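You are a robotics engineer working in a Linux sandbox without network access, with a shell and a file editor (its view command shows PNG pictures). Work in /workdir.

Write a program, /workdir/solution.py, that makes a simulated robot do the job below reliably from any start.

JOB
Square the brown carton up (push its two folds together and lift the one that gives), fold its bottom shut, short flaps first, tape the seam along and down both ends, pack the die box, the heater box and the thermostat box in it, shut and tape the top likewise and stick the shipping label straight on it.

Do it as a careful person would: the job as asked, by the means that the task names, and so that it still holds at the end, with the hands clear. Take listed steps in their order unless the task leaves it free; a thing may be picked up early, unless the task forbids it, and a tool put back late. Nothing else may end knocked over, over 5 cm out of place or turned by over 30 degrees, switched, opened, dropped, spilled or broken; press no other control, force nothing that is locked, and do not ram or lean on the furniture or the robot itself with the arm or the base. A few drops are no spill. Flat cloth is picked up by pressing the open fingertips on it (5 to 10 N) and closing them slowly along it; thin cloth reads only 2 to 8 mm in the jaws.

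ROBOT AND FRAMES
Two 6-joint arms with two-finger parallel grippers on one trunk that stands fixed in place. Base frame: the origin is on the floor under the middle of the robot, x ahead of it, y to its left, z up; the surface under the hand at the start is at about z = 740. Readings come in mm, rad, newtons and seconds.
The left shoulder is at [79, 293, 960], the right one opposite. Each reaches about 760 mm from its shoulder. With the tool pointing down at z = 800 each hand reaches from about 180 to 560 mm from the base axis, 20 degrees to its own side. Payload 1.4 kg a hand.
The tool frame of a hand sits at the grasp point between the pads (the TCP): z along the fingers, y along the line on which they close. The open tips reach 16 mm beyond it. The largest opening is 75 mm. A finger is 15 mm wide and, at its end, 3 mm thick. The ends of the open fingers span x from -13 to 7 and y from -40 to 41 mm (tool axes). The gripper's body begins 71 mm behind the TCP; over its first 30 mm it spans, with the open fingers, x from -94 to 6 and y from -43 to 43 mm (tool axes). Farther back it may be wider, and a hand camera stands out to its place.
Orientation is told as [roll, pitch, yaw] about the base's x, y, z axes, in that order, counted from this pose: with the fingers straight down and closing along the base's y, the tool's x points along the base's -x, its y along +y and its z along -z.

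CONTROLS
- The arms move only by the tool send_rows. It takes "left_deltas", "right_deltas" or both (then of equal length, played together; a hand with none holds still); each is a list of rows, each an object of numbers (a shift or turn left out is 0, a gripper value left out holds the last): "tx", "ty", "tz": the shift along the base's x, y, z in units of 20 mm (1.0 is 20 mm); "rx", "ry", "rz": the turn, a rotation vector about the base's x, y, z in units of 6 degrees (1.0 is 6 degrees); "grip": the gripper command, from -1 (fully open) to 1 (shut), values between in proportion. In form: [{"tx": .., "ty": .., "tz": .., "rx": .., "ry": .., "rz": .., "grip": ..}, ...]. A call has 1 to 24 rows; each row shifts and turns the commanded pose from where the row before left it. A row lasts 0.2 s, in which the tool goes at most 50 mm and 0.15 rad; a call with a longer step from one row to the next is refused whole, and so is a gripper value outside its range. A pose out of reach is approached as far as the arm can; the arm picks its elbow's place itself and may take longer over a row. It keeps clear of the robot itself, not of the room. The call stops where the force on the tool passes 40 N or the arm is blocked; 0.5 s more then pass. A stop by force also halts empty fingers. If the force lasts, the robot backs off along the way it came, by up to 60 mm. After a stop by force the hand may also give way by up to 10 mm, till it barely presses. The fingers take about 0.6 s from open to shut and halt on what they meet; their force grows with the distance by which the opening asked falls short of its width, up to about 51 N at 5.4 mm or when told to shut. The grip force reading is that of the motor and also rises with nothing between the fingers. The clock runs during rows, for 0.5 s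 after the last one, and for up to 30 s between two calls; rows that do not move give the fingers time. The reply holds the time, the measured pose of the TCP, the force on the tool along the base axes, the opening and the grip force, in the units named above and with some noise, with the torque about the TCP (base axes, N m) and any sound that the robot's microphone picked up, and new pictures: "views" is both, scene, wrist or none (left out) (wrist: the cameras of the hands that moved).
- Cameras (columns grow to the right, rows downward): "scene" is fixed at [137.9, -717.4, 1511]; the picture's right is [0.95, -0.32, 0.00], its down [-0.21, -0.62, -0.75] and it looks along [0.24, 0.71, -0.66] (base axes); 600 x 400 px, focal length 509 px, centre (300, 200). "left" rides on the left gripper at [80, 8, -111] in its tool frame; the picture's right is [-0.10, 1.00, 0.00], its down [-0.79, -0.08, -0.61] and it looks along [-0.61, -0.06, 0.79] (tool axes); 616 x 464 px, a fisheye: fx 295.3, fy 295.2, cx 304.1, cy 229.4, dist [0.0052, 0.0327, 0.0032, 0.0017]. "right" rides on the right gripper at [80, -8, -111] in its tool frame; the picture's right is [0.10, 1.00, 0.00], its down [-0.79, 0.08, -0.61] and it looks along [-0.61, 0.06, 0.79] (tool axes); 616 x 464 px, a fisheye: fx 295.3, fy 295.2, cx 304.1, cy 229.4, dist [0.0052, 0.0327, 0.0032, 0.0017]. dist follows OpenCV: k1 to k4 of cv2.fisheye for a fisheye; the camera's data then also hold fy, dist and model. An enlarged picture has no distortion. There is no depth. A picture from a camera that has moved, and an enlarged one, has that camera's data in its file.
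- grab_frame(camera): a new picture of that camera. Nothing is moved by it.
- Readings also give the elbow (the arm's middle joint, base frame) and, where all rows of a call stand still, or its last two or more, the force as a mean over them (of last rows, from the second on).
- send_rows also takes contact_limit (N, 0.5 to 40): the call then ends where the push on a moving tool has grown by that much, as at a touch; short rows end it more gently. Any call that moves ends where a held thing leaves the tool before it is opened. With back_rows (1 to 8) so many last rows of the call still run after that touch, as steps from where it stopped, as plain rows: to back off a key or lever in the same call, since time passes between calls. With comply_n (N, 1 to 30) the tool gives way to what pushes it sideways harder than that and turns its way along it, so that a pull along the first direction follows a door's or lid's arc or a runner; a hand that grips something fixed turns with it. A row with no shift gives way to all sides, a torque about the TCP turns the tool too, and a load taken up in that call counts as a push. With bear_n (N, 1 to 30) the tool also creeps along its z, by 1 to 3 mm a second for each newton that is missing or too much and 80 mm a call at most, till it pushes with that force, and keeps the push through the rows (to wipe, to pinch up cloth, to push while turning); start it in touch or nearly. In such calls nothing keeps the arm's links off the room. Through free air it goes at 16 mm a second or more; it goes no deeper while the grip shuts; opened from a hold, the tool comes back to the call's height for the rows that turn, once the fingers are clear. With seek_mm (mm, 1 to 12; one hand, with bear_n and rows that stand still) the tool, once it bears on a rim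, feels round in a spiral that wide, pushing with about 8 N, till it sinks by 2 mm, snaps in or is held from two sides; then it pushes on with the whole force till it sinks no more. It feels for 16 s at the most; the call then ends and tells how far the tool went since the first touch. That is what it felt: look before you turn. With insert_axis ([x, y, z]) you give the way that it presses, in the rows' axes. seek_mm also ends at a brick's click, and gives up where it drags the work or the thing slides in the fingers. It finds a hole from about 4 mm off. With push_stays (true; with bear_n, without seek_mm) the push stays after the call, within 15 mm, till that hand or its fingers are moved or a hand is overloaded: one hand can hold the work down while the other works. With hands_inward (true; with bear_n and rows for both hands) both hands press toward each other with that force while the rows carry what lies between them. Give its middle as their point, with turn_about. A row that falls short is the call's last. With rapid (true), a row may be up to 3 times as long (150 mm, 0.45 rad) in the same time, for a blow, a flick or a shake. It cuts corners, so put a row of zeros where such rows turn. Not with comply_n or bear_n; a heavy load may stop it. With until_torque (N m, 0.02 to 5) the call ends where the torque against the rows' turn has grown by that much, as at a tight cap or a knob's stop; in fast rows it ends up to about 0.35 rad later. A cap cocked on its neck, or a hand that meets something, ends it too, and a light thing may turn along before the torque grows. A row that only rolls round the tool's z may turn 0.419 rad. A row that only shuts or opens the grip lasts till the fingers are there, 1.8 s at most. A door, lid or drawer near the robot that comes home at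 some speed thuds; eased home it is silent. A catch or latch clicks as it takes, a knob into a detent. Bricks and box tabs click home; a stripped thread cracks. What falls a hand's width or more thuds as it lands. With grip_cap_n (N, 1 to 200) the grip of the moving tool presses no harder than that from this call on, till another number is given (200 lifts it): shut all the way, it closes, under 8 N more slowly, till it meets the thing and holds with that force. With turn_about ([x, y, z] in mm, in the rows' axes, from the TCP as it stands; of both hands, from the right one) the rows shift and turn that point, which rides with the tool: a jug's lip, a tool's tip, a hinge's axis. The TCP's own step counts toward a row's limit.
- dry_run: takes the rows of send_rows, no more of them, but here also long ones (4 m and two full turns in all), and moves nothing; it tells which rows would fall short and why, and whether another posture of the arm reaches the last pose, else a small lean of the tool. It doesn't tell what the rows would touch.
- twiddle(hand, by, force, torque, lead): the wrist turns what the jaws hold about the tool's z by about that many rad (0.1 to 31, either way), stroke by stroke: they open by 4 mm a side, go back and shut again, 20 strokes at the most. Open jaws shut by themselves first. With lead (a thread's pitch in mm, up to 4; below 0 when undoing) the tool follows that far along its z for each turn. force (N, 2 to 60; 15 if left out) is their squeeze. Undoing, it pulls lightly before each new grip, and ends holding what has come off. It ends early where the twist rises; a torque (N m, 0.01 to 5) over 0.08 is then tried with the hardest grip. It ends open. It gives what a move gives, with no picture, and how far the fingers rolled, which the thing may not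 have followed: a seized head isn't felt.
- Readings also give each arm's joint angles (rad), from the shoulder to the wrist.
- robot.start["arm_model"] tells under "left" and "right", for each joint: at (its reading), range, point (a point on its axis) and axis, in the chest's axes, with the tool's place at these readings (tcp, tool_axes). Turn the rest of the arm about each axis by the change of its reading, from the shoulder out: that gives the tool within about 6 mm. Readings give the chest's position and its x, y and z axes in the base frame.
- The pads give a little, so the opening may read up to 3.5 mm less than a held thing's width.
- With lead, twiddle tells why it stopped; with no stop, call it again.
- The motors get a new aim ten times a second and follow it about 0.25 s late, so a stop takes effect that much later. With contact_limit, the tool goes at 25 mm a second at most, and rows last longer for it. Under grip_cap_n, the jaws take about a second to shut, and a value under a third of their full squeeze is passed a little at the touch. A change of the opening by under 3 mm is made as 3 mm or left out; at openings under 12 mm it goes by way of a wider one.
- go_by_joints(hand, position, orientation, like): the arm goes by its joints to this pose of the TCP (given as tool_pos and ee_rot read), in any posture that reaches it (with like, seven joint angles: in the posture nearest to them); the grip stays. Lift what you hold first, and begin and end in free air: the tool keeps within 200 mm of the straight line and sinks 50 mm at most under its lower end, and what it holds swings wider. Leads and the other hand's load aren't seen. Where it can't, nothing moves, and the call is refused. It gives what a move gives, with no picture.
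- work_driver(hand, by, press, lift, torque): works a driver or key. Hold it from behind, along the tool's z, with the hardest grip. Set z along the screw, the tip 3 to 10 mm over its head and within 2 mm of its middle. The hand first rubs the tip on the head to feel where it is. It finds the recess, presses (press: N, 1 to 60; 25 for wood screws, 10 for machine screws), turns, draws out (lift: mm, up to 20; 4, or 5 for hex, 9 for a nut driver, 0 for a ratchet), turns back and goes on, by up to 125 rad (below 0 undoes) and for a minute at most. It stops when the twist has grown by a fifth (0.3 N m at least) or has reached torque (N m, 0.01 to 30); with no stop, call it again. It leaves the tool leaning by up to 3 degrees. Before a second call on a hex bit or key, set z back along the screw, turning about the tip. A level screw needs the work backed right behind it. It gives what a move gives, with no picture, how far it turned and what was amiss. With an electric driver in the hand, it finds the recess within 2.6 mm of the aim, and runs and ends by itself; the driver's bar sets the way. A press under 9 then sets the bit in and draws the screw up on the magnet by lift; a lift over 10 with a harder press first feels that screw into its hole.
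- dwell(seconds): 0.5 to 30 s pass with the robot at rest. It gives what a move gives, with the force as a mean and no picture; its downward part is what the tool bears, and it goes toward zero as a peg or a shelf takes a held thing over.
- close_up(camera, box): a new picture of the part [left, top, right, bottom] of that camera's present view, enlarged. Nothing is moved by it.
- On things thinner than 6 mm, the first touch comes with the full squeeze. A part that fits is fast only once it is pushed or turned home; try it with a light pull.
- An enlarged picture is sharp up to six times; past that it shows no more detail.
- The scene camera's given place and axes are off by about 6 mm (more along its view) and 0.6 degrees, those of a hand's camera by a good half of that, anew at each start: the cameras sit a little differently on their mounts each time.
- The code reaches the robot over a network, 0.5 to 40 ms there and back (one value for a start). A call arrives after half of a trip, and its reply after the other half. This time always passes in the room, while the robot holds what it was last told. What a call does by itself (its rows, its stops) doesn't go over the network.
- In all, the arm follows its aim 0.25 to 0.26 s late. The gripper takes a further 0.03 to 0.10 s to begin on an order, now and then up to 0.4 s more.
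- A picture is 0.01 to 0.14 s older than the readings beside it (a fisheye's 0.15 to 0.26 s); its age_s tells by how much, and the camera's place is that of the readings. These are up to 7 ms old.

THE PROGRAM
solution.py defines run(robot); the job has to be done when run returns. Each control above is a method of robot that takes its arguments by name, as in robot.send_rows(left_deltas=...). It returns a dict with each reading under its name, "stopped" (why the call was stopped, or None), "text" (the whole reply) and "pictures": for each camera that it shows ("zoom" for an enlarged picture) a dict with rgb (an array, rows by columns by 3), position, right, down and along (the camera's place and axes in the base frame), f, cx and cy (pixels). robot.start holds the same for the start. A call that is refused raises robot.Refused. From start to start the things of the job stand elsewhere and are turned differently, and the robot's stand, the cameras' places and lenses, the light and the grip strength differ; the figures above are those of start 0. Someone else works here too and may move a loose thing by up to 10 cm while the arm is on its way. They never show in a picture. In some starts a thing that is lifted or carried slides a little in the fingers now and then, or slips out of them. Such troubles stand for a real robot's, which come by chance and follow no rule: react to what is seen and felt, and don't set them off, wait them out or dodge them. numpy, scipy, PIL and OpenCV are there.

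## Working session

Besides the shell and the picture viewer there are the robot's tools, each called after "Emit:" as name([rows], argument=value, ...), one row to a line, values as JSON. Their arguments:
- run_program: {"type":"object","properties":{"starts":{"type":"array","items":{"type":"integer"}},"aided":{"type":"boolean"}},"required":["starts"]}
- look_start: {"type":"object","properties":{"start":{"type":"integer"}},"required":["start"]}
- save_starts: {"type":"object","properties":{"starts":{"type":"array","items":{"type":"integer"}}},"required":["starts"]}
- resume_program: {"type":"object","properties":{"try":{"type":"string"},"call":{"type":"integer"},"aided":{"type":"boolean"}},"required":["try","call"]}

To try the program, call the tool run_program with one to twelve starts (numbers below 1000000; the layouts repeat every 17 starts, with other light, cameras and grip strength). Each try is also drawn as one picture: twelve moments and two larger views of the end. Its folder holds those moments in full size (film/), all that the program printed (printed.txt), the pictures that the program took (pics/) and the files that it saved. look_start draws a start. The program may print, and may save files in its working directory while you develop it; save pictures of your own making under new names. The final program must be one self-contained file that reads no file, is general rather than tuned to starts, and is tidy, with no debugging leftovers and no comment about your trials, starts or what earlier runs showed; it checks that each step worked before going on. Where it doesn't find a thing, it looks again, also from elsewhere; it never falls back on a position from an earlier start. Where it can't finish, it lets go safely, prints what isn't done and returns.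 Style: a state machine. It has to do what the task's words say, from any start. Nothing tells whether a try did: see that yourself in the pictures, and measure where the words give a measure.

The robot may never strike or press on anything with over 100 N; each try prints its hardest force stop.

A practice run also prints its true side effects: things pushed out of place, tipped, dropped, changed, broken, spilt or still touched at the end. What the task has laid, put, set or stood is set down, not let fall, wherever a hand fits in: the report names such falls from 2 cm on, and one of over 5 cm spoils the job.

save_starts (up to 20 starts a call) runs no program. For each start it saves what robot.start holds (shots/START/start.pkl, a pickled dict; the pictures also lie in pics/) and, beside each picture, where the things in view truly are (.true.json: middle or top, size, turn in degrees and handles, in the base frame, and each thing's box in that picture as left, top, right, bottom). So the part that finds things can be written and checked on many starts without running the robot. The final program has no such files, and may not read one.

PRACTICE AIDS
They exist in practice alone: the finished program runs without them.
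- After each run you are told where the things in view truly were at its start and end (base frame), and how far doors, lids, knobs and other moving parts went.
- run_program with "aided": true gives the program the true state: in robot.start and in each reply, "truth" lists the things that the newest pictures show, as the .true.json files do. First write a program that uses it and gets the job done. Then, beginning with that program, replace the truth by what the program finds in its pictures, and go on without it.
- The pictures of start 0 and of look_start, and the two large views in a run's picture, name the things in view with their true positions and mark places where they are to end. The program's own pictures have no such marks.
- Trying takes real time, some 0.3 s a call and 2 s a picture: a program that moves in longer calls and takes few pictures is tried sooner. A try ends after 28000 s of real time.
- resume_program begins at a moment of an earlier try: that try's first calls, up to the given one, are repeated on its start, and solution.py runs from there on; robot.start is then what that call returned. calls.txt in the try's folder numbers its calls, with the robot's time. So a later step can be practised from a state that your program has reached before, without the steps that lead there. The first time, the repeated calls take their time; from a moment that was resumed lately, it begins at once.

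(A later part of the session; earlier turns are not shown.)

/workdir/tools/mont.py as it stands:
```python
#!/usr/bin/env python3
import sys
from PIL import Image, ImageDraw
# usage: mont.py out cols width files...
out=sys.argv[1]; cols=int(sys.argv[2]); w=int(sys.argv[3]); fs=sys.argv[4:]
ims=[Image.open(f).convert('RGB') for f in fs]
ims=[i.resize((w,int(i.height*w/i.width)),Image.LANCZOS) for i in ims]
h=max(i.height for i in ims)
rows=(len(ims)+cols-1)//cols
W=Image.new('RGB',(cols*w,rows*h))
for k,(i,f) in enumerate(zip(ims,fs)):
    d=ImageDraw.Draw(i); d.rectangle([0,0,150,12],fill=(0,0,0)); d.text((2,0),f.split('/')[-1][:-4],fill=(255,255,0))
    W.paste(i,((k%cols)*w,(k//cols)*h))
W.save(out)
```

```bash
cd /workdir && head -c 29000 src/h_job.py
```

```text
# ---------------------------------------------------------------- the job

def tilted(degrees):
    """Tool axes with x along x and the fingers down, but pointing along x by so much."""
    return frame(V(sind(degrees), 0, -cosd(degrees)), x=EX)


def box_grips(box):
    length, width, height = 2*box.form[0].half
    grips = []
    for turn in (0, 180) + (90, 270)*int(length < 70):
        across = length if turn % 180 else width
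        for tilt, roll, shift, extra in grid((15, 0, -18, -35, -50), (0, -10, 10, -20, 20), (0, -25, 25)[:1 + 2*(length > 70)], (24, 14)):
            grips.append(Grip(rz(turn) @ V(shift, 0, height - 4), rz(turn) @ rot(EX, roll) @ tilted(tilt), across, min(75, across + extra),
                              14, 0.5*abs(roll) + 0.05*abs(tilt) + 0.1*abs(shift) + 0.5*(24 - min(extra, 75 - across))))
    return grips


def packing_grips(box):
    length, width, height = 2*box.form[0].half
    return [Grip(rz(turn) @ V(14*(length > 70), 0, height - 4), rz(turn) @ tilted(23), width, width + extra, 14, 0.5*(24 - extra))
            for turn in (0, 180) for extra in (23, 14)]


HANDLE = V(-62, -19, 25)
TURNING_GRIPS = [Grip(HANDLE, rot(EY, -pitch) @ DOWN, 20, 52, 200, 0.1*pitch) for pitch in (5, 20, 35)]
TAPING_GRIP = Grip(HANDLE, tilted(33), 20, 52, 200)
ROLLER = V(141, -50, 29)
SHORT_FOLD = ((-2, 58, 0, 2), (20, 55, 20, 4), (41, 43, 45, 4), (52, 22, 70, 4), (53, 2, 90, 4), (51, -15, 90, 4), (48, -30, 90, 4), (45, -43, 90, 4))
LONG_FOLD = ((-4, 58, 0, 2), (8, 58, 15, 5), (20, 56, 25, 6), (41, 43, 45, 6), (52, 22, 70, 6), (53, 4, 90, 6), (53, 2, 90, 9))
LANES = {'die box': (1, 37, -24, 0), 'heater box': (1, 35, 36, 9), 'thermostat box': (-1, 62, -20, 0)}


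class Job(Hands):
    """The state machine. Each state looks, acts, checks what came of it and names the next state."""

    TRIES = 5

    def __init__(self, rig):
        super().__init__(rig)
        self.failures, self.taped, self.troubled = collections.Counter(), 0, False

    def step(self, state):
        if self.troubled:
            self.recover()
        return getattr(self, state)()

    def run(self, state='survey'):
        while state != 'done':
            try:
                state = self.step(state)
            except Trouble as why:
                print(f"{state.replace('_', ' ')}: {why}")
                self.troubled = True
                self.failures[state] += 1
                if self.failures[state] >= self.TRIES:
                    return

    def recover(self):
        """Frees the hands, so that a state can begin anew."""
        self.back_off()
        for h, (name, _) in list(self.held.items()):
            self.put(h, self.things[name].x)
        self.troubled = False

    def survey(self):
        self.sight.survey()
        self.measure_table()
        return 'ready_gun'

    def measure_table(self):
        """The table reaches at least as far as what stands on it; the room's wall may be right beside that."""
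        feet = np.vstack([self.things[name].corners() for name in (*BOXES, 'label feeder')] + [self.carton.place - 70*EX])
        self.feet, self.left_end = feet, max(340, feet[:, 1].max())
        self.space.room_parts.append(Block((500, self.left_end + 290, 1000), (2000, 400, 2000)))
        self.gun_home = self.things['tape gun'].x.copy()

    def front(self, y):
        """From where on there is table for certain."""
        return np.minimum(330, (self.feet[:, 0] + 0.12*np.abs(self.feet[:, 1] - np.asarray(y)[..., None])).min(-1))

    def best_grip(self, h, name, grips, *states):
        rate = np.min([self.rate_grips(h, name, grips, x) for x in states], 0)
        worth = np.minimum(rate, 15) - [grip.cost for grip in grips] - 100*(rate < 3)
        return grips[np.argmax(worth)], worth.max()

    def gun_stand(self):
        """Where the gun lies so that the hand can take it from the front, out of the carton's way."""
        gun, roll, options = self.things['tape gun'], GUN[1].centre*FLAT, []
        start = on_table(self.gun_home) + rz(self.gun_home[2]) @ roll
        for dx, dy, yaw in grid((0, -30, 30, -60), (0, -35, -70), (45, 58, 70, 82)):
            x = V(*(start + V(dx, dy, 0) - rz(yaw) @ roll)[:2], yaw)
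            balls = gun.balls()
            room = (self.space.distance(on_table(x) + balls[:, :3] @ rz(yaw).T, ['tape gun']) - balls[:, 3]).min()
            reach = min(self.rate_grips(RIGHT, 'tape gun', [TAPING_GRIP], x)[0],
                        self.best_grip(RIGHT, 'tape gun', TURNING_GRIPS, gun.x, x)[1] + 8)
            cost = 0.03*abs(dx) - 0.03*dy + 0.1*max(0, start[1] + dy + 470) + 0.2*max(0, self.front(x[1]) + 40 - start[0] - dx)
            options.append((min(room, 25) + min(reach, 18) - cost, x))
        return max(options, key=lambda option: option[0])[1]

    def move_gun(self, x):
        gun = self.things['tape gun']
        self.take(RIGHT, 'tape gun', self.best_grip(RIGHT, 'tape gun', TURNING_GRIPS, gun.x, x)[0])
        grip = self.held[RIGHT][1]
        self.rig.move(right=[grip.goal(gun.x + s*(x - gun.x), up=25) for s in (0.5, 1)], speed=100, turn=30)
        self.put(RIGHT, x)

    def ready_gun(self):
        self.sight.locate('tape gun')
        self.stand = self.gun_stand()
        self.move_gun(self.stand)
        return 'make_room'

    def squaring_room(self, x):
        """Points that the carton and the fingers pass while it is squared up."""
        wall = [(-170 - d, v, d + 5) for d in range(0, 101, 20) for v in np.linspace(-121, 121, 9)]
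        fingers = [(u, v, z) for u, z in ((-200, 15), (-235, 50), (-265, 80), (205, 15), (235, 55)) for v in (-20, 0, 25, 50)]
        return np.vstack([on_table(x) + np.array(wall + fingers) @ rz(x[2]).T, self.sweep([x], [0])])

    def working_room(self, place):
        """Points that the standing carton passes as it is turned."""
        return on_table(place) + np.array([r*toward(a) + z*EZ for r in (50, 100, 135) for a in range(0, 360, 12) for z in (20, 75)])

    def choose_places(self):
        """Where the carton is squared up, and where it then stands."""
        fixed, yaw = ['carton', *BOXES], self.carton.x[2]
        front = float(self.front(-120))

        def worth(points):
            near = np.minimum(self.space.distance(points, ['carton']), 15)
            return 2*min(self.space.distance(points, fixed).min(), 20) + 0.3*np.mean(np.sort(near)[:10]).clip(-20)
        self.bench = max(grid((370, 385, 400, 415), range(-170, -99, 15)),
                         key=lambda p: worth(self.working_room(p)) - 0.1*abs(p[1] + 125) - 0.15*abs(p[0] - max(385, front + 90)))
        self.flat_place = max(grid(range(340, 441, 20), range(-230, -39, 15), yaw + wrap(V(-90, -98, -82) - yaw)),
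                              key=lambda x: worth(self.squaring_room(x)) - 0.4*abs(wrap(x[2] + 90))
                              - 0.04*abs(x[1] + 130) - 0.1*abs(x[0] - 385) - 0.3*max(0, front + 60 - x[0]))
        states, sides, _ = self.way_for_carton(self.flat_place, BOXES)
        self.keep_free = np.vstack([self.sweep(states, sides), self.squaring_room(self.flat_place), self.working_room(self.bench)])

    def spots_for(self, name):
        """Free places for a box, from which it can be packed; the handiest first."""
        box = self.things[name]
        xs = grid(range(220, 541, 20), np.arange(60, self.left_end, 20), range(0, 180, 15))
        R, part = turns(xs[:, 2]), box.form[0]
        places = np.column_stack([xs[:, :2], np.full(len(xs), TABLE)])
        rim = places[:, None] + (part.centre + grid(np.linspace(-1, 1, 6), (-1, 0, 1), (0,))*part.half) @ np.swapaxes(R, 1, 2)
        room = self.space.distance(rim, [name]).min(1)
        keep = (room > 18) & (rim[..., 1].max(1) < self.left_end) & (rim[..., 0].min(1) > self.front(xs[:, 1]) - 10)
        xs, R, places, room = xs[keep], R[keep], places[keep], room[keep]
        aside = part.distance((self.keep_free - places[:, None]) @ R).min(1)
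        reach = np.max([np.min([self.space.rate(LEFT, places + R @ (grip.at - back*grip.R[:, 2]), R @ grip.R, TCP, gap=grip.opening,
                                                without=[name]) for back in (0, 70)], 0) for grip in packing_grips(box)[::2]], 0)
        worth = np.minimum(reach, 15) + 0.4*np.minimum(room, 50) + np.minimum(aside, 25) - 0.02*np.linalg.norm(places - box.place, axis=1)
        return [xs[k] for k in np.argsort(-worth) if reach[k] > 5 and aside[k] > 10]

    def move_box(self, name):
        """Sets a box down at a better place; tells whether there is one that the hand gets it to."""
        box = self.things[name]
        grips = box_grips(box)
        grips = [grip for grip, rate in zip(grips, self.rate_grips(LEFT, name, grips, box.x)) if rate > 3]
        for spot in self.spots_for(name)[:40*bool(grips)]:
            grip, worth, x = max(((*self.best_grip(LEFT, name, grips, box.x, x), x) for x in (spot, spot - V(0, 0, 180))),
                                 key=lambda option: option[1])
            if worth > -50:
                self.take(LEFT, name, grip)
                self.put(LEFT, x)
                return True
        return False

    def make_room(self):
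        """Moves the boxes that lie where the carton has to go."""
        self.choose_places()
        room = {name: self.things[name].blocks()[0].distance(self.keep_free).min() for name in BOXES}
        for name in sorted(BOXES, key=room.get):
            if room[name] < 8:
                self.sight.locate(name)
                if self.move_box(name):
                    return 'make_room'
        return 'square_up'

    def square_up(self):
        """Pushes the two folds together, lifts the right one, and bends the walls well past square so that they stay."""
        self.shift_carton(self.flat_place, V(12, 8, 5))
        rig, carton = self.rig, self.carton
        u, v, _ = carton.axes.T
        upright = rz(carton.x[2] + 90) @ DOWN

        def slanted(degrees):
            return rot(v, degrees) @ upright

        def tips(height, **how):
            return {LEFT: Goal(carton.place - 182*u + height*EZ, slanted(-28), 0, **how),
                    RIGHT: Goal(carton.place + 186*u + height*EZ, slanted(25), 0, **how)}
        self.space.approach(**tips(70))
        self.sight.recheck('carton', *HANDS)
        rig.move(**tips(22), settle=2)
        rig.move(**tips(-7, push=TOUCH), speed=60)
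        level = rig.where(RIGHT)[2] + 0.32*rig.now['right_contact_force'][2] + (8, 6.5, 9.5, 5.5)[self.failures['square_up'] % 4]
        anchor, down = rig.where(LEFT), -7*EZ

        def fold(far):
            return anchor*FLAT + far*u + level*EZ
        rig.move(left=Goal(anchor, push=down), right=Goal(fold(366)), speed=40, settle=0.8)
        rig.move(right=Goal(fold(328), push=TOUCH), speed=25)
        anchor, start = rig.where(LEFT), rig.where(RIGHT)
        expect(abs((start - anchor) @ u - 343) < 7, "the folds aren't between the fingers")
        rig.move(left=[Goal(push=force*u + down) for force in (3, 6, 9, 12)],
                 right=[Goal(start, push=-force*u) for force in (6, 8, 12, 16)], speed=50)
        hinge = start - 140*(cosd(2)*u + sind(2)*EZ)

        def arc(angle, radius=140):
            return hinge + radius*(cosd(angle)*u + sind(angle)*EZ)
        for steps in ((8, 16), (15, 16), (25, 12)), ((40, 4), (55, 2)), ((70, 2), (85, 2), (100, 2)):
            for angle, force in steps:
                line = unit(arc(angle) - anchor)
                rig.move(left=Goal(R=slanted(-max(28, angle - 60)), push=max(0, force - 4)*line + down),
                         right=Goal(arc(angle), slanted(25 + 0.3*min(angle, 40)), push=-force*line), speed=60)
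            expect(norm(rig.where(RIGHT) - arc(angle)) < 14, "the carton doesn't open")
        corner = rig.where(RIGHT) + 3*EZ - 3*u

        def over(at, slant, beyond=20):
            return Goal(at + rot(v, slant - 17) @ (2*u - beyond*EZ), slanted(slant) @ rot(EY, 0.6*slant - 12), push=TOUCH)
        carton.x[:4] = *(anchor + 103*u)[:2], carton.x[2], 90
        rig.move(right=[over(corner, 20, 8), over(corner, 0, 14), over(corner - 4*EZ, -25)], speed=40)
        hinge = corner - 144*EZ
        rig.move(left=[Goal(anchor + 12*(EZ - u), push=TOUCH), Goal(anchor + 110*EZ - 90*u), Goal(anchor + 170*EZ - 200*u, slanted(-28))], speed=100)
        rig.move(right=[over(arc(angle), -25) for angle in (105, 120, 132, 141)], speed=60)
        rig.call('dwell', seconds=20)
        rig.move(right=[over(arc(angle, 144), -25) for angle in (135, 120, 105, 90, 75)], speed=60)
        rig.move(right=Goal(hinge + 70*u + 185*EZ))
        carton.x[3], carton.doubt[3] = 85, 12
        return 'stand_up'

    def stand_up(self):
        """Stands the lying carton on its far end."""
        carton = self.carton
        self.sight.locate('carton')
        if carton.form.lying:
            self.roll_carton(38 if carton.form.lower_shut else 33, 33, self.bench, carton.form._replace(lying=False))
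            self.sight.locate('carton')
            expect(not carton.form.lying, "the carton doesn't stand")
        return 'pack' if carton.form.lower_shut else 'fold_short_flaps'

    def fold_short_flaps(self):
        """Folds them well past flat, one by one, and then holds both down for a while, so that they spring back less."""
        rig, carton = self.rig, self.carton
        self.turn_carton(-90)
        carton.doubt[4:] = 15, 15, 5, 5
        for flap in (0, 1):
            self.fold(flap, SHORT_FOLD)
            carton.x[4 + flap] = 70
        self.sight.recheck('carton', *HANDS, tolerance=25)
        creases = {LEFT if inward[1] < 0 else RIGHT: (crease, inward) for crease, inward in map(carton.crease, (0, 1))}
        axes = {h: rz(heading(inward)) @ self.lean(h, (16, 22), [(crease + 47*inward + z*EZ, heading(inward)) for z in (70, -45)], twists=(0,))
                for h, (crease, inward) in creases.items()}

        def both(*steps, **how):
            rig.move(**{h: [Goal(crease + d*inward + z*EZ, axes[h], 0, force and -force*EZ) for d, z, force in steps]
                        for h, (crease, inward) in creases.items()}, **how)
        both((40, 80, None), (48, 40, None), settle=3)
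        both((52, 10, 4), (51, -15, 4), (48, -30, 4), (45, -45, 4), speed=70)
        rig.call('dwell', seconds=25)
        both((52, -10, 3), (52, 20, 1), speed=70)
        both((30, 90, None))
        carton.x[4:6] = 80
        return 'fold_long_flaps'

    def fold_long_flaps(self):
        carton = self.carton
        self.turn_carton(-45)
        carton.x[2] = wrap(carton.x[2] + 45, 180) - 45
        carton.doubt[4:] = 0, 0, 15, 15
        for flap in (2, 3):
            if self.fold(flap, LONG_FOLD) > 25:
                self.failures['fold_long_flaps'] += 1
                expect(self.failures['fold_long_flaps'] < self.TRIES, "a long flap doesn't go down")
                return 'fold_short_flaps'
            carton.x[4 + flap] = 48
        self.taped = 0
        return 'tape_end'

    def tape_end(self):
        """Tapes up the far end and along the seam till past its middle; the left hand holds the flaps down at first."""
        rig, carton = self.rig, self.carton
        yaw = -45 - 180*self.taped
        self.shift_carton(V(*self.bench, yaw))
        self.sight.locate('tape gun')
        self.take(RIGHT, 'tape gun', TAPING_GRIP)

        def roller(far, up, push=None):
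            along, grip = -toward(carton.x[2] + 180*self.taped), self.held[RIGHT][1]
            ahead, back = -cosd(15)*EZ - sind(15)*along, sind(15)*EZ - cosd(15)*along
            return Goal(carton.top + far*along + up*EZ, np.column_stack([ahead, back, cross(ahead, back)]) @ grip.R,
                        push=None if push is None else push[0]*along - push[1]*EZ, point=grip.R.T @ (ROLLER - grip.at))

        def holder(up, push=None):
            along = -toward(carton.x[2] + 180*self.taped)
            return Goal(carton.top + 55*along + up*EZ, frame(-sind(35)*along - cosd(35)*EZ, y=cross(along, EZ)), 70,
                        None if push is None else -push[0]*along - push[1]*EZ)
        self.space.approach(left=holder(75), right=roller(-150, 30))
        self.sight.recheck('carton', LEFT, 'scene', tolerance=25)
        self.check_grip(RIGHT, 'scene', RIGHT)
        along = -toward(carton.x[2] + 180*self.taped)
        rig.move(left=holder(50), right=roller(-140, -45), settle=2, speed=100)
        for steps in ((30, 1), (18, 4)), ((9, 6), (2, 8)):
            rig.move(left=[holder(up, (0, force)) for up, force in steps], speed=50)
            rig.steer(LEFT, [EZ])
        top = 2 - self.press(LEFT, -EZ, 13)
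        expect(abs(top) < 14, "the long flaps don't go down")
        carton.form = carton.form._replace(upper_shut=True)
        rig.move(right=roller(-118, -45, (1, 0)), speed=40)
        wall = -118 + self.press(RIGHT, along, 4, roller(0, 0).point)
        expect(abs(wall + 116) < 16, "the roller doesn't meet the carton's end")
        rig.heard = ''
        for steps in (((wall, -45, 5, 0), (wall, -25, 5, 0)), ((wall, -3, 5, 0),), ((wall + 3, 8, 4, 3), (wall + 12, 12, 1, 5), (wall + 25, 12, 0, 6))):
            rig.steer(RIGHT, [along], roller(0, 0).point)
            rig.move(left=holder(top, (steps[-1][2]*0.6, 13)), right=[roller(far, up, push) for far, up, *push in steps], speed=30)
        level = 12 - self.press(RIGHT, -EZ, 6, roller(0, 0).point)
        for far in (-60, -30):
            rig.steer(RIGHT, [EZ], roller(0, 0).point)
            rig.move(right=roller(far, level, (0, 6)), speed=35)
        rig.move(left=[holder(15, (0, 0)), Goal(holder(60).at + 70*along)], speed=100)
        for far in (0, 25):
            rig.steer(RIGHT, [EZ], roller(0, 0).point)
            rig.move(right=roller(far, level, (0, 7)), speed=35)
        rig.move(right=[roller(25, level + 20), roller(-20, 70)], speed=100)
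        self.put(RIGHT, self.things['tape gun'].x)
        return 'check_tape'

    def check_tape(self):
        """Turns the taped end to the scene camera and looks at the tape."""
        carton = self.carton
        self.shift_carton(V(*self.bench, (-135, -270)[self.taped]))
        self.stand_aside(*HANDS)
        view, out = self.sight.locate('carton'), toward(carton.x[2] + 180*self.taped)
        across = cross(EZ, out)
        seam = [carton.top + far*out + side*across for far in range(0, 96, 5) for side in (-12, 12)]
        end = [carton.top + 104*out - down*EZ + side*across for down in range(8, 36, 3) for side in (-12, 12)]
        shares = [self.sight.shows(view, 'orange', np.array(points)) for points in (seam, end)]
        print('tape', shares)
        if min(shares) < 0.8:
            self.failures['check_tape'] += 1
            expect(self.failures['check_tape'] < self.TRIES, "the tape doesn't stick")
            return 'tape_end'
        self.taped += 1
        carton.x[4:], carton.doubt[3:] = 0, 0
        return 'tape_end' if self.taped < 2 else 'stick_label' if carton.form.lower_shut else 'tip_over'

    def tip_over(self):
        """Lays the carton on its side, with the taped bottom away from the robot."""
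        carton = self.carton
        self.sight.locate('carton')
        if not carton.form.lying:
            self.turn_carton(-90)
            self.roll_carton(45, 90, self.bench, Carton.ON_ITS_SIDE)
            self.sight.locate('carton')
            expect(carton.form.lying, "the carton doesn't lie down")
        return 'stand_up'

    def lane(self, name):
        """Where a box goes in the carton, as a function of the way along, aside and up, and of the hand's lean: its origin and axes."""
        along = toward(wrap(self.carton.x[2] - 45, 180) + 45)
        outward, along = cross(along, EZ), LANES[name][0]*along
        return lambda a, w, up, lean: (self.carton.place + a*along + w*outward + (8 + up)*EZ, rot(cross(outward, EZ), lean) @ rz(heading(along)))

    def pack(self):
        """Packs the next box: the long ones side by side at one end, the small one at the other."""
        rig, carton = self.rig, self.carton
        name = next(name for name in LANES if name not in self.packed)
        box = self.things[name]
        self.turn_carton(-136, self.bench + V(-15, 10))
        self.stand_aside(RIGHT)
        self.sight.locate(name, free=[LEFT])
        grip, worth = self.best_grip(LEFT, name, packing_grips(box), box.x)
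        if worth < -50:
            expect(self.move_box(name), f'no way to take the {name}')
            return 'pack'
        self.take(LEFT, name, grip)
        _, a, w, lean = LANES[name]

        def goal(*where, **how):
            origin, axes = self.lane(name)(*where)
            axes = axes @ rz(180*(grip.R[0, 0] < 0))
            return Goal(origin + axes @ grip.at, axes @ grip.R, point=TCP, **how)
        grip, near = self.held[LEFT][1], a - 10
        high = next((k for k in range(10, 40, 5) if self.space.rate(LEFT, goal(near, 0, 182, k).at, goal(near, 0, 182, k).R, TCP) > 10), 40)
        way = [(near, 0, 182, high), (near, 0.3*w, 70, max(lean, 6)), (a, w, 52, lean)]
        self.space.approach(left=goal(*way[0]))
        self.sight.recheck('carton', LEFT, 'scene', tolerance=25)
        grip = self.check_grip(LEFT, LEFT, 'scene')
        rig.move(left=goal(*way[0]), settle=3)
        rig.move(left=[goal(*where) for where in way[1:]], speed=100, settle=3)
        rig.move(left=goal(a, w, 7, lean, push=TOUCH), speed=60)
        self.let_go(LEFT, grip.width + 10)
        self.packed.append(name)
        rig.move(left=[goal(*where) for where in way[::-1]], speed=120)
        origin, axes = self.lane(name)(a, w, 0, 0)
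        box.x, box.raised = V(*origin[:2], heading(axes[:, 0])), 8
        self.sight.recheck(name, LEFT, tolerance=100)
        return 'pack' if len(self.packed) < len(LANES) else 'fold_short_flaps'

    def stick_label(self):
        """Peels the label off by its free end, lays it on from the other end, and presses it on."""
        rig, carton, feeder = self.rig, self.carton, self.things['label feeder']
        self.turn_carton(-90)
        self.stand_aside(RIGHT)
        self.sight.locate('label feeder', free=[LEFT])

        def jaws(along, pitch, side):
            return frame(cosd(pitch)*along - sind(pitch)*EZ, x=side*cross(EZ, along))

        def pinch(back, up=0, **how):
            return Goal(feeder.place - (47 + back)*feeder.axes[:, 1] + (75 + up)*EZ, jaws(feeder.axes[:, 1], pitch, side), **how)

        def laying(slope, back=0, up=0, **how):
            along = toward(wrap(carton.x[2] + 90, 180) - 90)
            middle = carton.top + 26*cross(along, EZ)
            return Goal(middle + (57 - back)*along - 101*(cosd(slope)*along - sind(slope)*EZ) + up*EZ, jaws(along, 32, side), **how)
        options = []
        for pitch, side in grid((30, 25, 20, 36, 42, 48), (1, -1)):
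            goals = pinch(0), pinch(45), pinch(0, 130), laying(46, 0, 35), laying(8), laying(8, 90, 50)
            rate = min(self.space.rate(LEFT, goal.at, goal.R, gap=26, touching=['carton', 'label feeder']) for goal in goals)
            options.append((min(rate, 15) - 0.3*abs(pitch - 30), pitch, side))
        _, pitch, side = max(options)
        self.space.approach(left=pinch(45, gap=26))
        self.sight.recheck('label feeder', LEFT, 'scene', tolerance=25)
        rig.move(left=pinch(30), settle=2)
        rig.move(left=pinch(0), speed=50, settle=2)
        rig.move(left=Goal(gap=0, push=TOUCH), hold=4, cap=200)
        rig.move(left=[pinch(0, up) for up in (75, 130)], speed=50)
        tcp, R = rig.pose(LEFT)
        rig.arm[LEFT].held = np.array([(x, -y, z, 16) for x in (-24, 24) for z, y in ((45, 0), (80, 0), (110, 0), (80, 20), (110, 30), (80, -20), (110, -30))], float)
        self.space.approach(left=laying(46, 0, 35))
        rig.arm[LEFT].held = np.zeros((0, 4))
        self.sight.recheck('carton', 'scene', LEFT, tolerance=25)
        rig.move(left=laying(46, 0, 20), settle=2)
        rig.move(left=[laying(slope) for slope in (44, 35, 25, 15, 10)], speed=40)
        along = toward(wrap(carton.x[2] + 90, 180) - 90)
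        middle = carton.top + 26*cross(along, EZ)
        axes = rz(heading(-along)) @ self.lean(RIGHT, (24, 32), [(middle + far*along + up*EZ, heading(-along)) for far in (36, -38) for up in (0, 60)])

        def dab(far):
            rig.move(right=Goal(middle + far*along + 20*EZ, axes, 0))
            rig.move(right=[Goal(middle + far*along, push=-force*EZ) for force in (1, 8)], speed=40, hold=2)
        self.space.approach(right=Goal(middle + 36*along + 60*EZ, axes, 0))
        dab(36)
        rig.move(left=Goal(gap=22, push=TOUCH), hold=3)
        rig.move(left=[laying(8, back, push=TOUCH) for back in (4, 50)], speed=25)
        rig.move(left=laying(8, 110, 70), speed=100)
        for far in (36, 0, -40):
            if far < 36:
                dab(far)
            rig.move(right=Goal(middle + far*along + 20*EZ), speed=80)
        return 'return_gun'

    def return_gun(self):
        gun = self.things['tape gun']
        self.stand_aside(LEFT)
        self.sight.locate('tape gun')
        if norm(gun.x[:2] - self.gun_home[:2]) > 15 or abs(wrap(gun.x[2] - self.gun_home[2])) > 8:
            self.move_gun(V(*self.gun_home[:2], gun.x[2] + wrap(self.gun_home[2] - gun.x[2])))
            return 'return_gun'
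        self.stand_aside(*HANDS)
        return 'done'
```

```bash
cd /workdir && tail -c +29001 src/h_job.py; ls runs | tail -8; ls runs/063_start11 runs/063_start11/pics runs/063_start7 runs/063_start7/pics
```

```text
061_start3
061_start4
061_start7
062_start3
063_start11
063_start3
063_start4
063_start7
runs/063_start11:
calls.txt
ck_0000_survey.pkl
ck_0030_survey.pkl
ck_0061_survey.pkl
ck_0092_survey.pkl
ck_0123_survey.pkl
film
film.png
log.txt
pics
printed.txt
solution.py

runs/063_start11/pics:
000_left.json
000_left.png
000_right.json
000_right.png
000_scene.json
000_scene.png
002_scene.json
002_scene.png
005_left.json
005_left.png
006_right.json
006_right.png
008_left.json
008_left.png
009_right.json
009_right.png
012_left.json
012_left.png
013_right.json
013_right.png
016_left.json
016_left.png
017_right.json
017_right.png
019_left.json
019_left.png
022_left.json
022_left.png
024_left.json
024_left.png
027_left.json
027_left.png
029_left.json
029_left.png
032_right.json
032_right.png
034_right.json
034_right.png
037_right.json
037_right.png
041_scene.json
041_scene.png
044_left.json
044_left.png
045_right.json
045_right.png
048_left.json
048_left.png
049_right.json
049_right.png
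052_left.json
052_left.png
053_right.json
053_right.png
056_left.json
056_left.png
057_right.json
057_right.png
060_left.json
060_left.png
062_left.json
062_left.png
065_left.json
065_left.png
067_left.json
067_left.png
070_left.json
070_left.png
072_right.json
072_right.png
075_right.json
075_right.png
077_right.json
077_right.png
081_scene.json
081_scene.png
084_left.json
084_left.png
085_right.json
085_right.png
087_left.json
087_left.png
088_right.json
088_right.png
091_left.json
091_left.png
092_right.json
092_right.png
095_left.json
095_left.png
096_right.json
096_right.png
099_left.json
099_left.png
101_left.json
101_left.png
104_left.json
104_left.png
106_left.json
106_left.png
109_left.json
109_left.png
111_right.json
111_right.png
114_right.json
114_right.png
116_right.json
116_right.png
120_scene.json
120_scene.png
123_left.json
123_left.png
124_right.json
124_right.png
127_left.json
127_left.png
128_right.json
128_right.png
131_left.json
131_left.png
132_right.json
132_right.png
135_left.json
135_left.png
136_right.json
136_right.png
138_left.json
138_left.png
141_left.json
141_left.png
143_left.json
143_left.png
146_left.json
146_left.png
148_left.json
148_left.png
151_right.json
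151_right.png
153_right.json
153_right.png
156_right.json
156_right.png
159_scene.json
159_scene.png
162_left.json
162_left.png
163_right.json
163_right.png
165_left.json
165_left.png
166_right.json
166_right.png
169_left.json
169_left.png
170_right.json
170_right.png
173_left.json
173_left.png
174_right.json
174_right.png
177_left.json
177_left.png
180_left.json
180_left.png
182_left.json
182_left.png
185_left.json
185_left.png
187_left.json
187_left.png
190_right.json
190_right.png
192_right.json
192_right.png
195_right.json
195_right.png

runs/063_start7:
calls.txt
ck_0000_survey.pkl
ck_0014_ready_gun.pkl
ck_0029_make_room.pkl
ck_0029_square_up.pkl
ck_0069_stand_up.pkl
ck_0092_stand_up.pkl
ck_0104_stand_up.pkl
ck_0116_stand_up.pkl
ck_0128_stand_up.pkl
film
film.png
log.txt
pics
printed.txt
solution.py

runs/063_start7/pics:
000_left.json
000_left.png
000_right.json
000_right.png
000_scene.json
000_scene.png
002_scene.json
002_scene.png
005_left.json
005_left.png
006_right.json
006_right.png
008_left.json
008_left.png
009_right.json
009_right.png
012_left.json
012_left.png
013_right.json
013_right.png
016_left.json
016_left.png
017_right.json
017_right.png
018_zoom.json
018_zoom.png
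021_right.json
021_right.png
037_zoom.json
037_zoom.png
041_left.json
041_left.png
042_right.json
042_right.png
054_zoom.json
054_zoom.png
057_left.json
057_left.png
058_right.json
058_right.png
089_zoom.json
089_zoom.png
091_left.json
091_left.png
092_right.json
092_right.png
101_zoom.json
101_zoom.png
102_zoom.json
102_zoom.png
105_right.json
105_right.png
106_right.json
106_right.png
108_left.json
108_left.png
111_left.json
111_left.png
113_scene.json
113_scene.png
115_zoom.json
115_zoom.png
116_zoom.json
116_zoom.png
118_right.json
118_right.png
119_right.json
119_right.png
122_left.json
122_left.png
124_left.json
124_left.png
126_scene.json
126_scene.png
128_zoom.json
128_zoom.png
129_zoom.json
129_zoom.png
131_right.json
131_right.png
132_right.json
132_right.png
135_left.json
135_left.png
137_left.json
137_left.png
139_scene.json
139_scene.png
141_zoom.json
141_zoom.png
142_zoom.json
142_zoom.png
144_right.json
144_right.png
145_right.json
145_right.png
147_left.json
147_left.png
150_left.json
150_left.png
152_scene.json
152_scene.png
154_zoom.json
154_zoom.png
155_zoom.json
155_zoom.png
157_right.json
157_right.png
158_right.json
158_right.png
160_left.json
160_left.png
163_left.json
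163_left.png
165_scene.json
165_scene.png
```

```bash
cd /workdir && python3 tools/mont.py /tmp/m.png 3 520 runs/063_start11/pics/{000_left,016_left,019_left,022_left,024_left,000_scene}.png; python3 tools/mont.py /tmp/m2.png 3 520 runs/063_start7/pics/{101_zoom,102_zoom,105_right,106_right,108_left,113_scene}.png; cat tools/replay.py | head -60; cat tools/env.py | head -30; sed -n 1,12p runs/063_start7/calls.txt | cut -c1-200
```

```text
exec(open('/workdir/tools/ev.py').read()); exec(open('/workdir/tools/fake.py').read())
from multiprocessing import Pool
cv2.setNumThreads(1)
def put(rig,e):
    n=dict(rig.now)
    for h in HANDS:
        n[h+'_tool_pos']=e['pose'][h][0]; n[h+'_ee_rot']=Rotation.from_matrix(e['pose'][h][1]@DOWN).as_euler('xyz'); n[h+'_finger_gap']=rig.arm[h].gap=e['gap'][h]
    rig.now=n
def job(s):
    d=pickle.load(open(f'runs/059_start{s}/log.pkl','rb')); rig=Rig(Fake(s)); sp=Space(rig); S=Sight(rig,sp); T=things_of(d['T']); t0=time.time()
    first,S.views=S.views,[]; S.gather(first[0]); L={(e['tag'],e['cam']):e for e in d['log']}
    def view(k): e=L[k]; put(rig,e); return S.view(e['cam'],e['pic'])
    S.gather(view(('park','scene')))
    for v in first[1:]: S.gather(v)
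    use=[(t,t[:-1]) for t in USE if (t,t[:-1]) in L]
    for k in use: S.gather(view(k))
    S.calibrate(S.views,S.prior,(4,3,3),1); S.turn_by_slots(S.things["carton"]); S.find_leaflet()
    o=f'{s}: {len(S.views)}v {time.time()-t0:.0f}s sc{S.bias[:3]}{np.degrees(S.bias[3:6])}'
    for n,t in sp.things.items():
        if n in T: o+=f' {n[:4]}{V(*(t.x-T[n].x)[:2],wrap(t.x[2]-T[n].x[2],360 if n=="carton" else t.period)).round().astype(int)}'
    R=[]
    for k in L:
        if k in use or k[0][-1]=='8': continue
        if k[1]=='scene': continue
        v=view(k); e0=v.error.copy(); v.doubt=V(6,6,6,.02,.02,.02)
        f=Fit([v],[t for t in sp.things.values() if t.parts is not LEAFLET],S.bias,S.spread*1e-6,(15,8,5,3,3),trust=100)
        if f.match>0.75 and f.matched>60: R.append(v.error-e0)
    R=np.array(R); return o+f'\n     held-out n{len(R)} rms {np.sqrt((R**2).mean(0))*V(1,1,1,57,57,57)} max {np.abs(R).max(0)[:3]}'
USE=['left6','right3','left1','right6','left2','right2']
if __name__=='__main__':
    for o in Pool(4).map(job,(9,2,0,11,12,15)): print(o)
import pickle, sys
sys.path.insert(0,'/workdir')
exec(open('/workdir/dev/base.py').read()); exec(open('/workdir/dev/kin.py').read())
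st=pickle.load(open('/workdir/shots/0/start.pkl','rb'))
ARM={h:Arm(st['arm_model'][h],V(*st['chest position'])) for h in ('left','right')}
exec(open('/workdir/dev/cam.py').read())
import json
from PIL import Image, ImageDraw
def load(f):
    f=f.replace('.png','').replace('.json','')
    d=json.load(open(f+'.json'))
    for k in ('position','right','down','along','dist'):
        if k in d: d[k]=np.array(d[k],float)
    d['rgb']=np.array(Image.open(f+'.png').convert('RGB'))
    return d
def truth(s):
    th={}
    for c in ['scene','left','right']:
        for t in json.load(open(f'/workdir/shots/{s}/pics/000_{c}.true.json'))['things']:
            th[t['name'].replace('brown carton ','')]=t
    return th
def grid(im,x0,y0,step,sy=1,every=20):
    im=Image.fromarray(im); d=ImageDraw.Draw(im,'RGBA')
    for x in range(int(np.ceil(x0/every))*every,int(x0+im.width*step),every):
        d.line([((x-x0)/step,0),((x-x0)/step,im.height)],fill=(0,255,255,70)); d.text(((x-x0)/step+1,0),str(x),fill=(255,255,0))
    for k in range(-50,50):
        y=k*every; r=(y-y0)*sy/step
        if 0<=r<im.height: d.line([(0,r),(im.width,r)],fill=(0,255,255,70)); d.text((0,r),str(y),fill=(255,255,0))
    return np.array(im)
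1 4.9 s send_rows
2 4.9 s grab_frame
3 10.6 s send_rows
4 10.6 s grab_frame
5 11.6 s grab_frame
6 14.8 s send_rows
7 14.8 s grab_frame
8 15.6 s grab_frame
9 18.1 s send_rows
10 18.2 s grab_frame
11 19.4 s grab_frame
12 22.8 s send_rows
```

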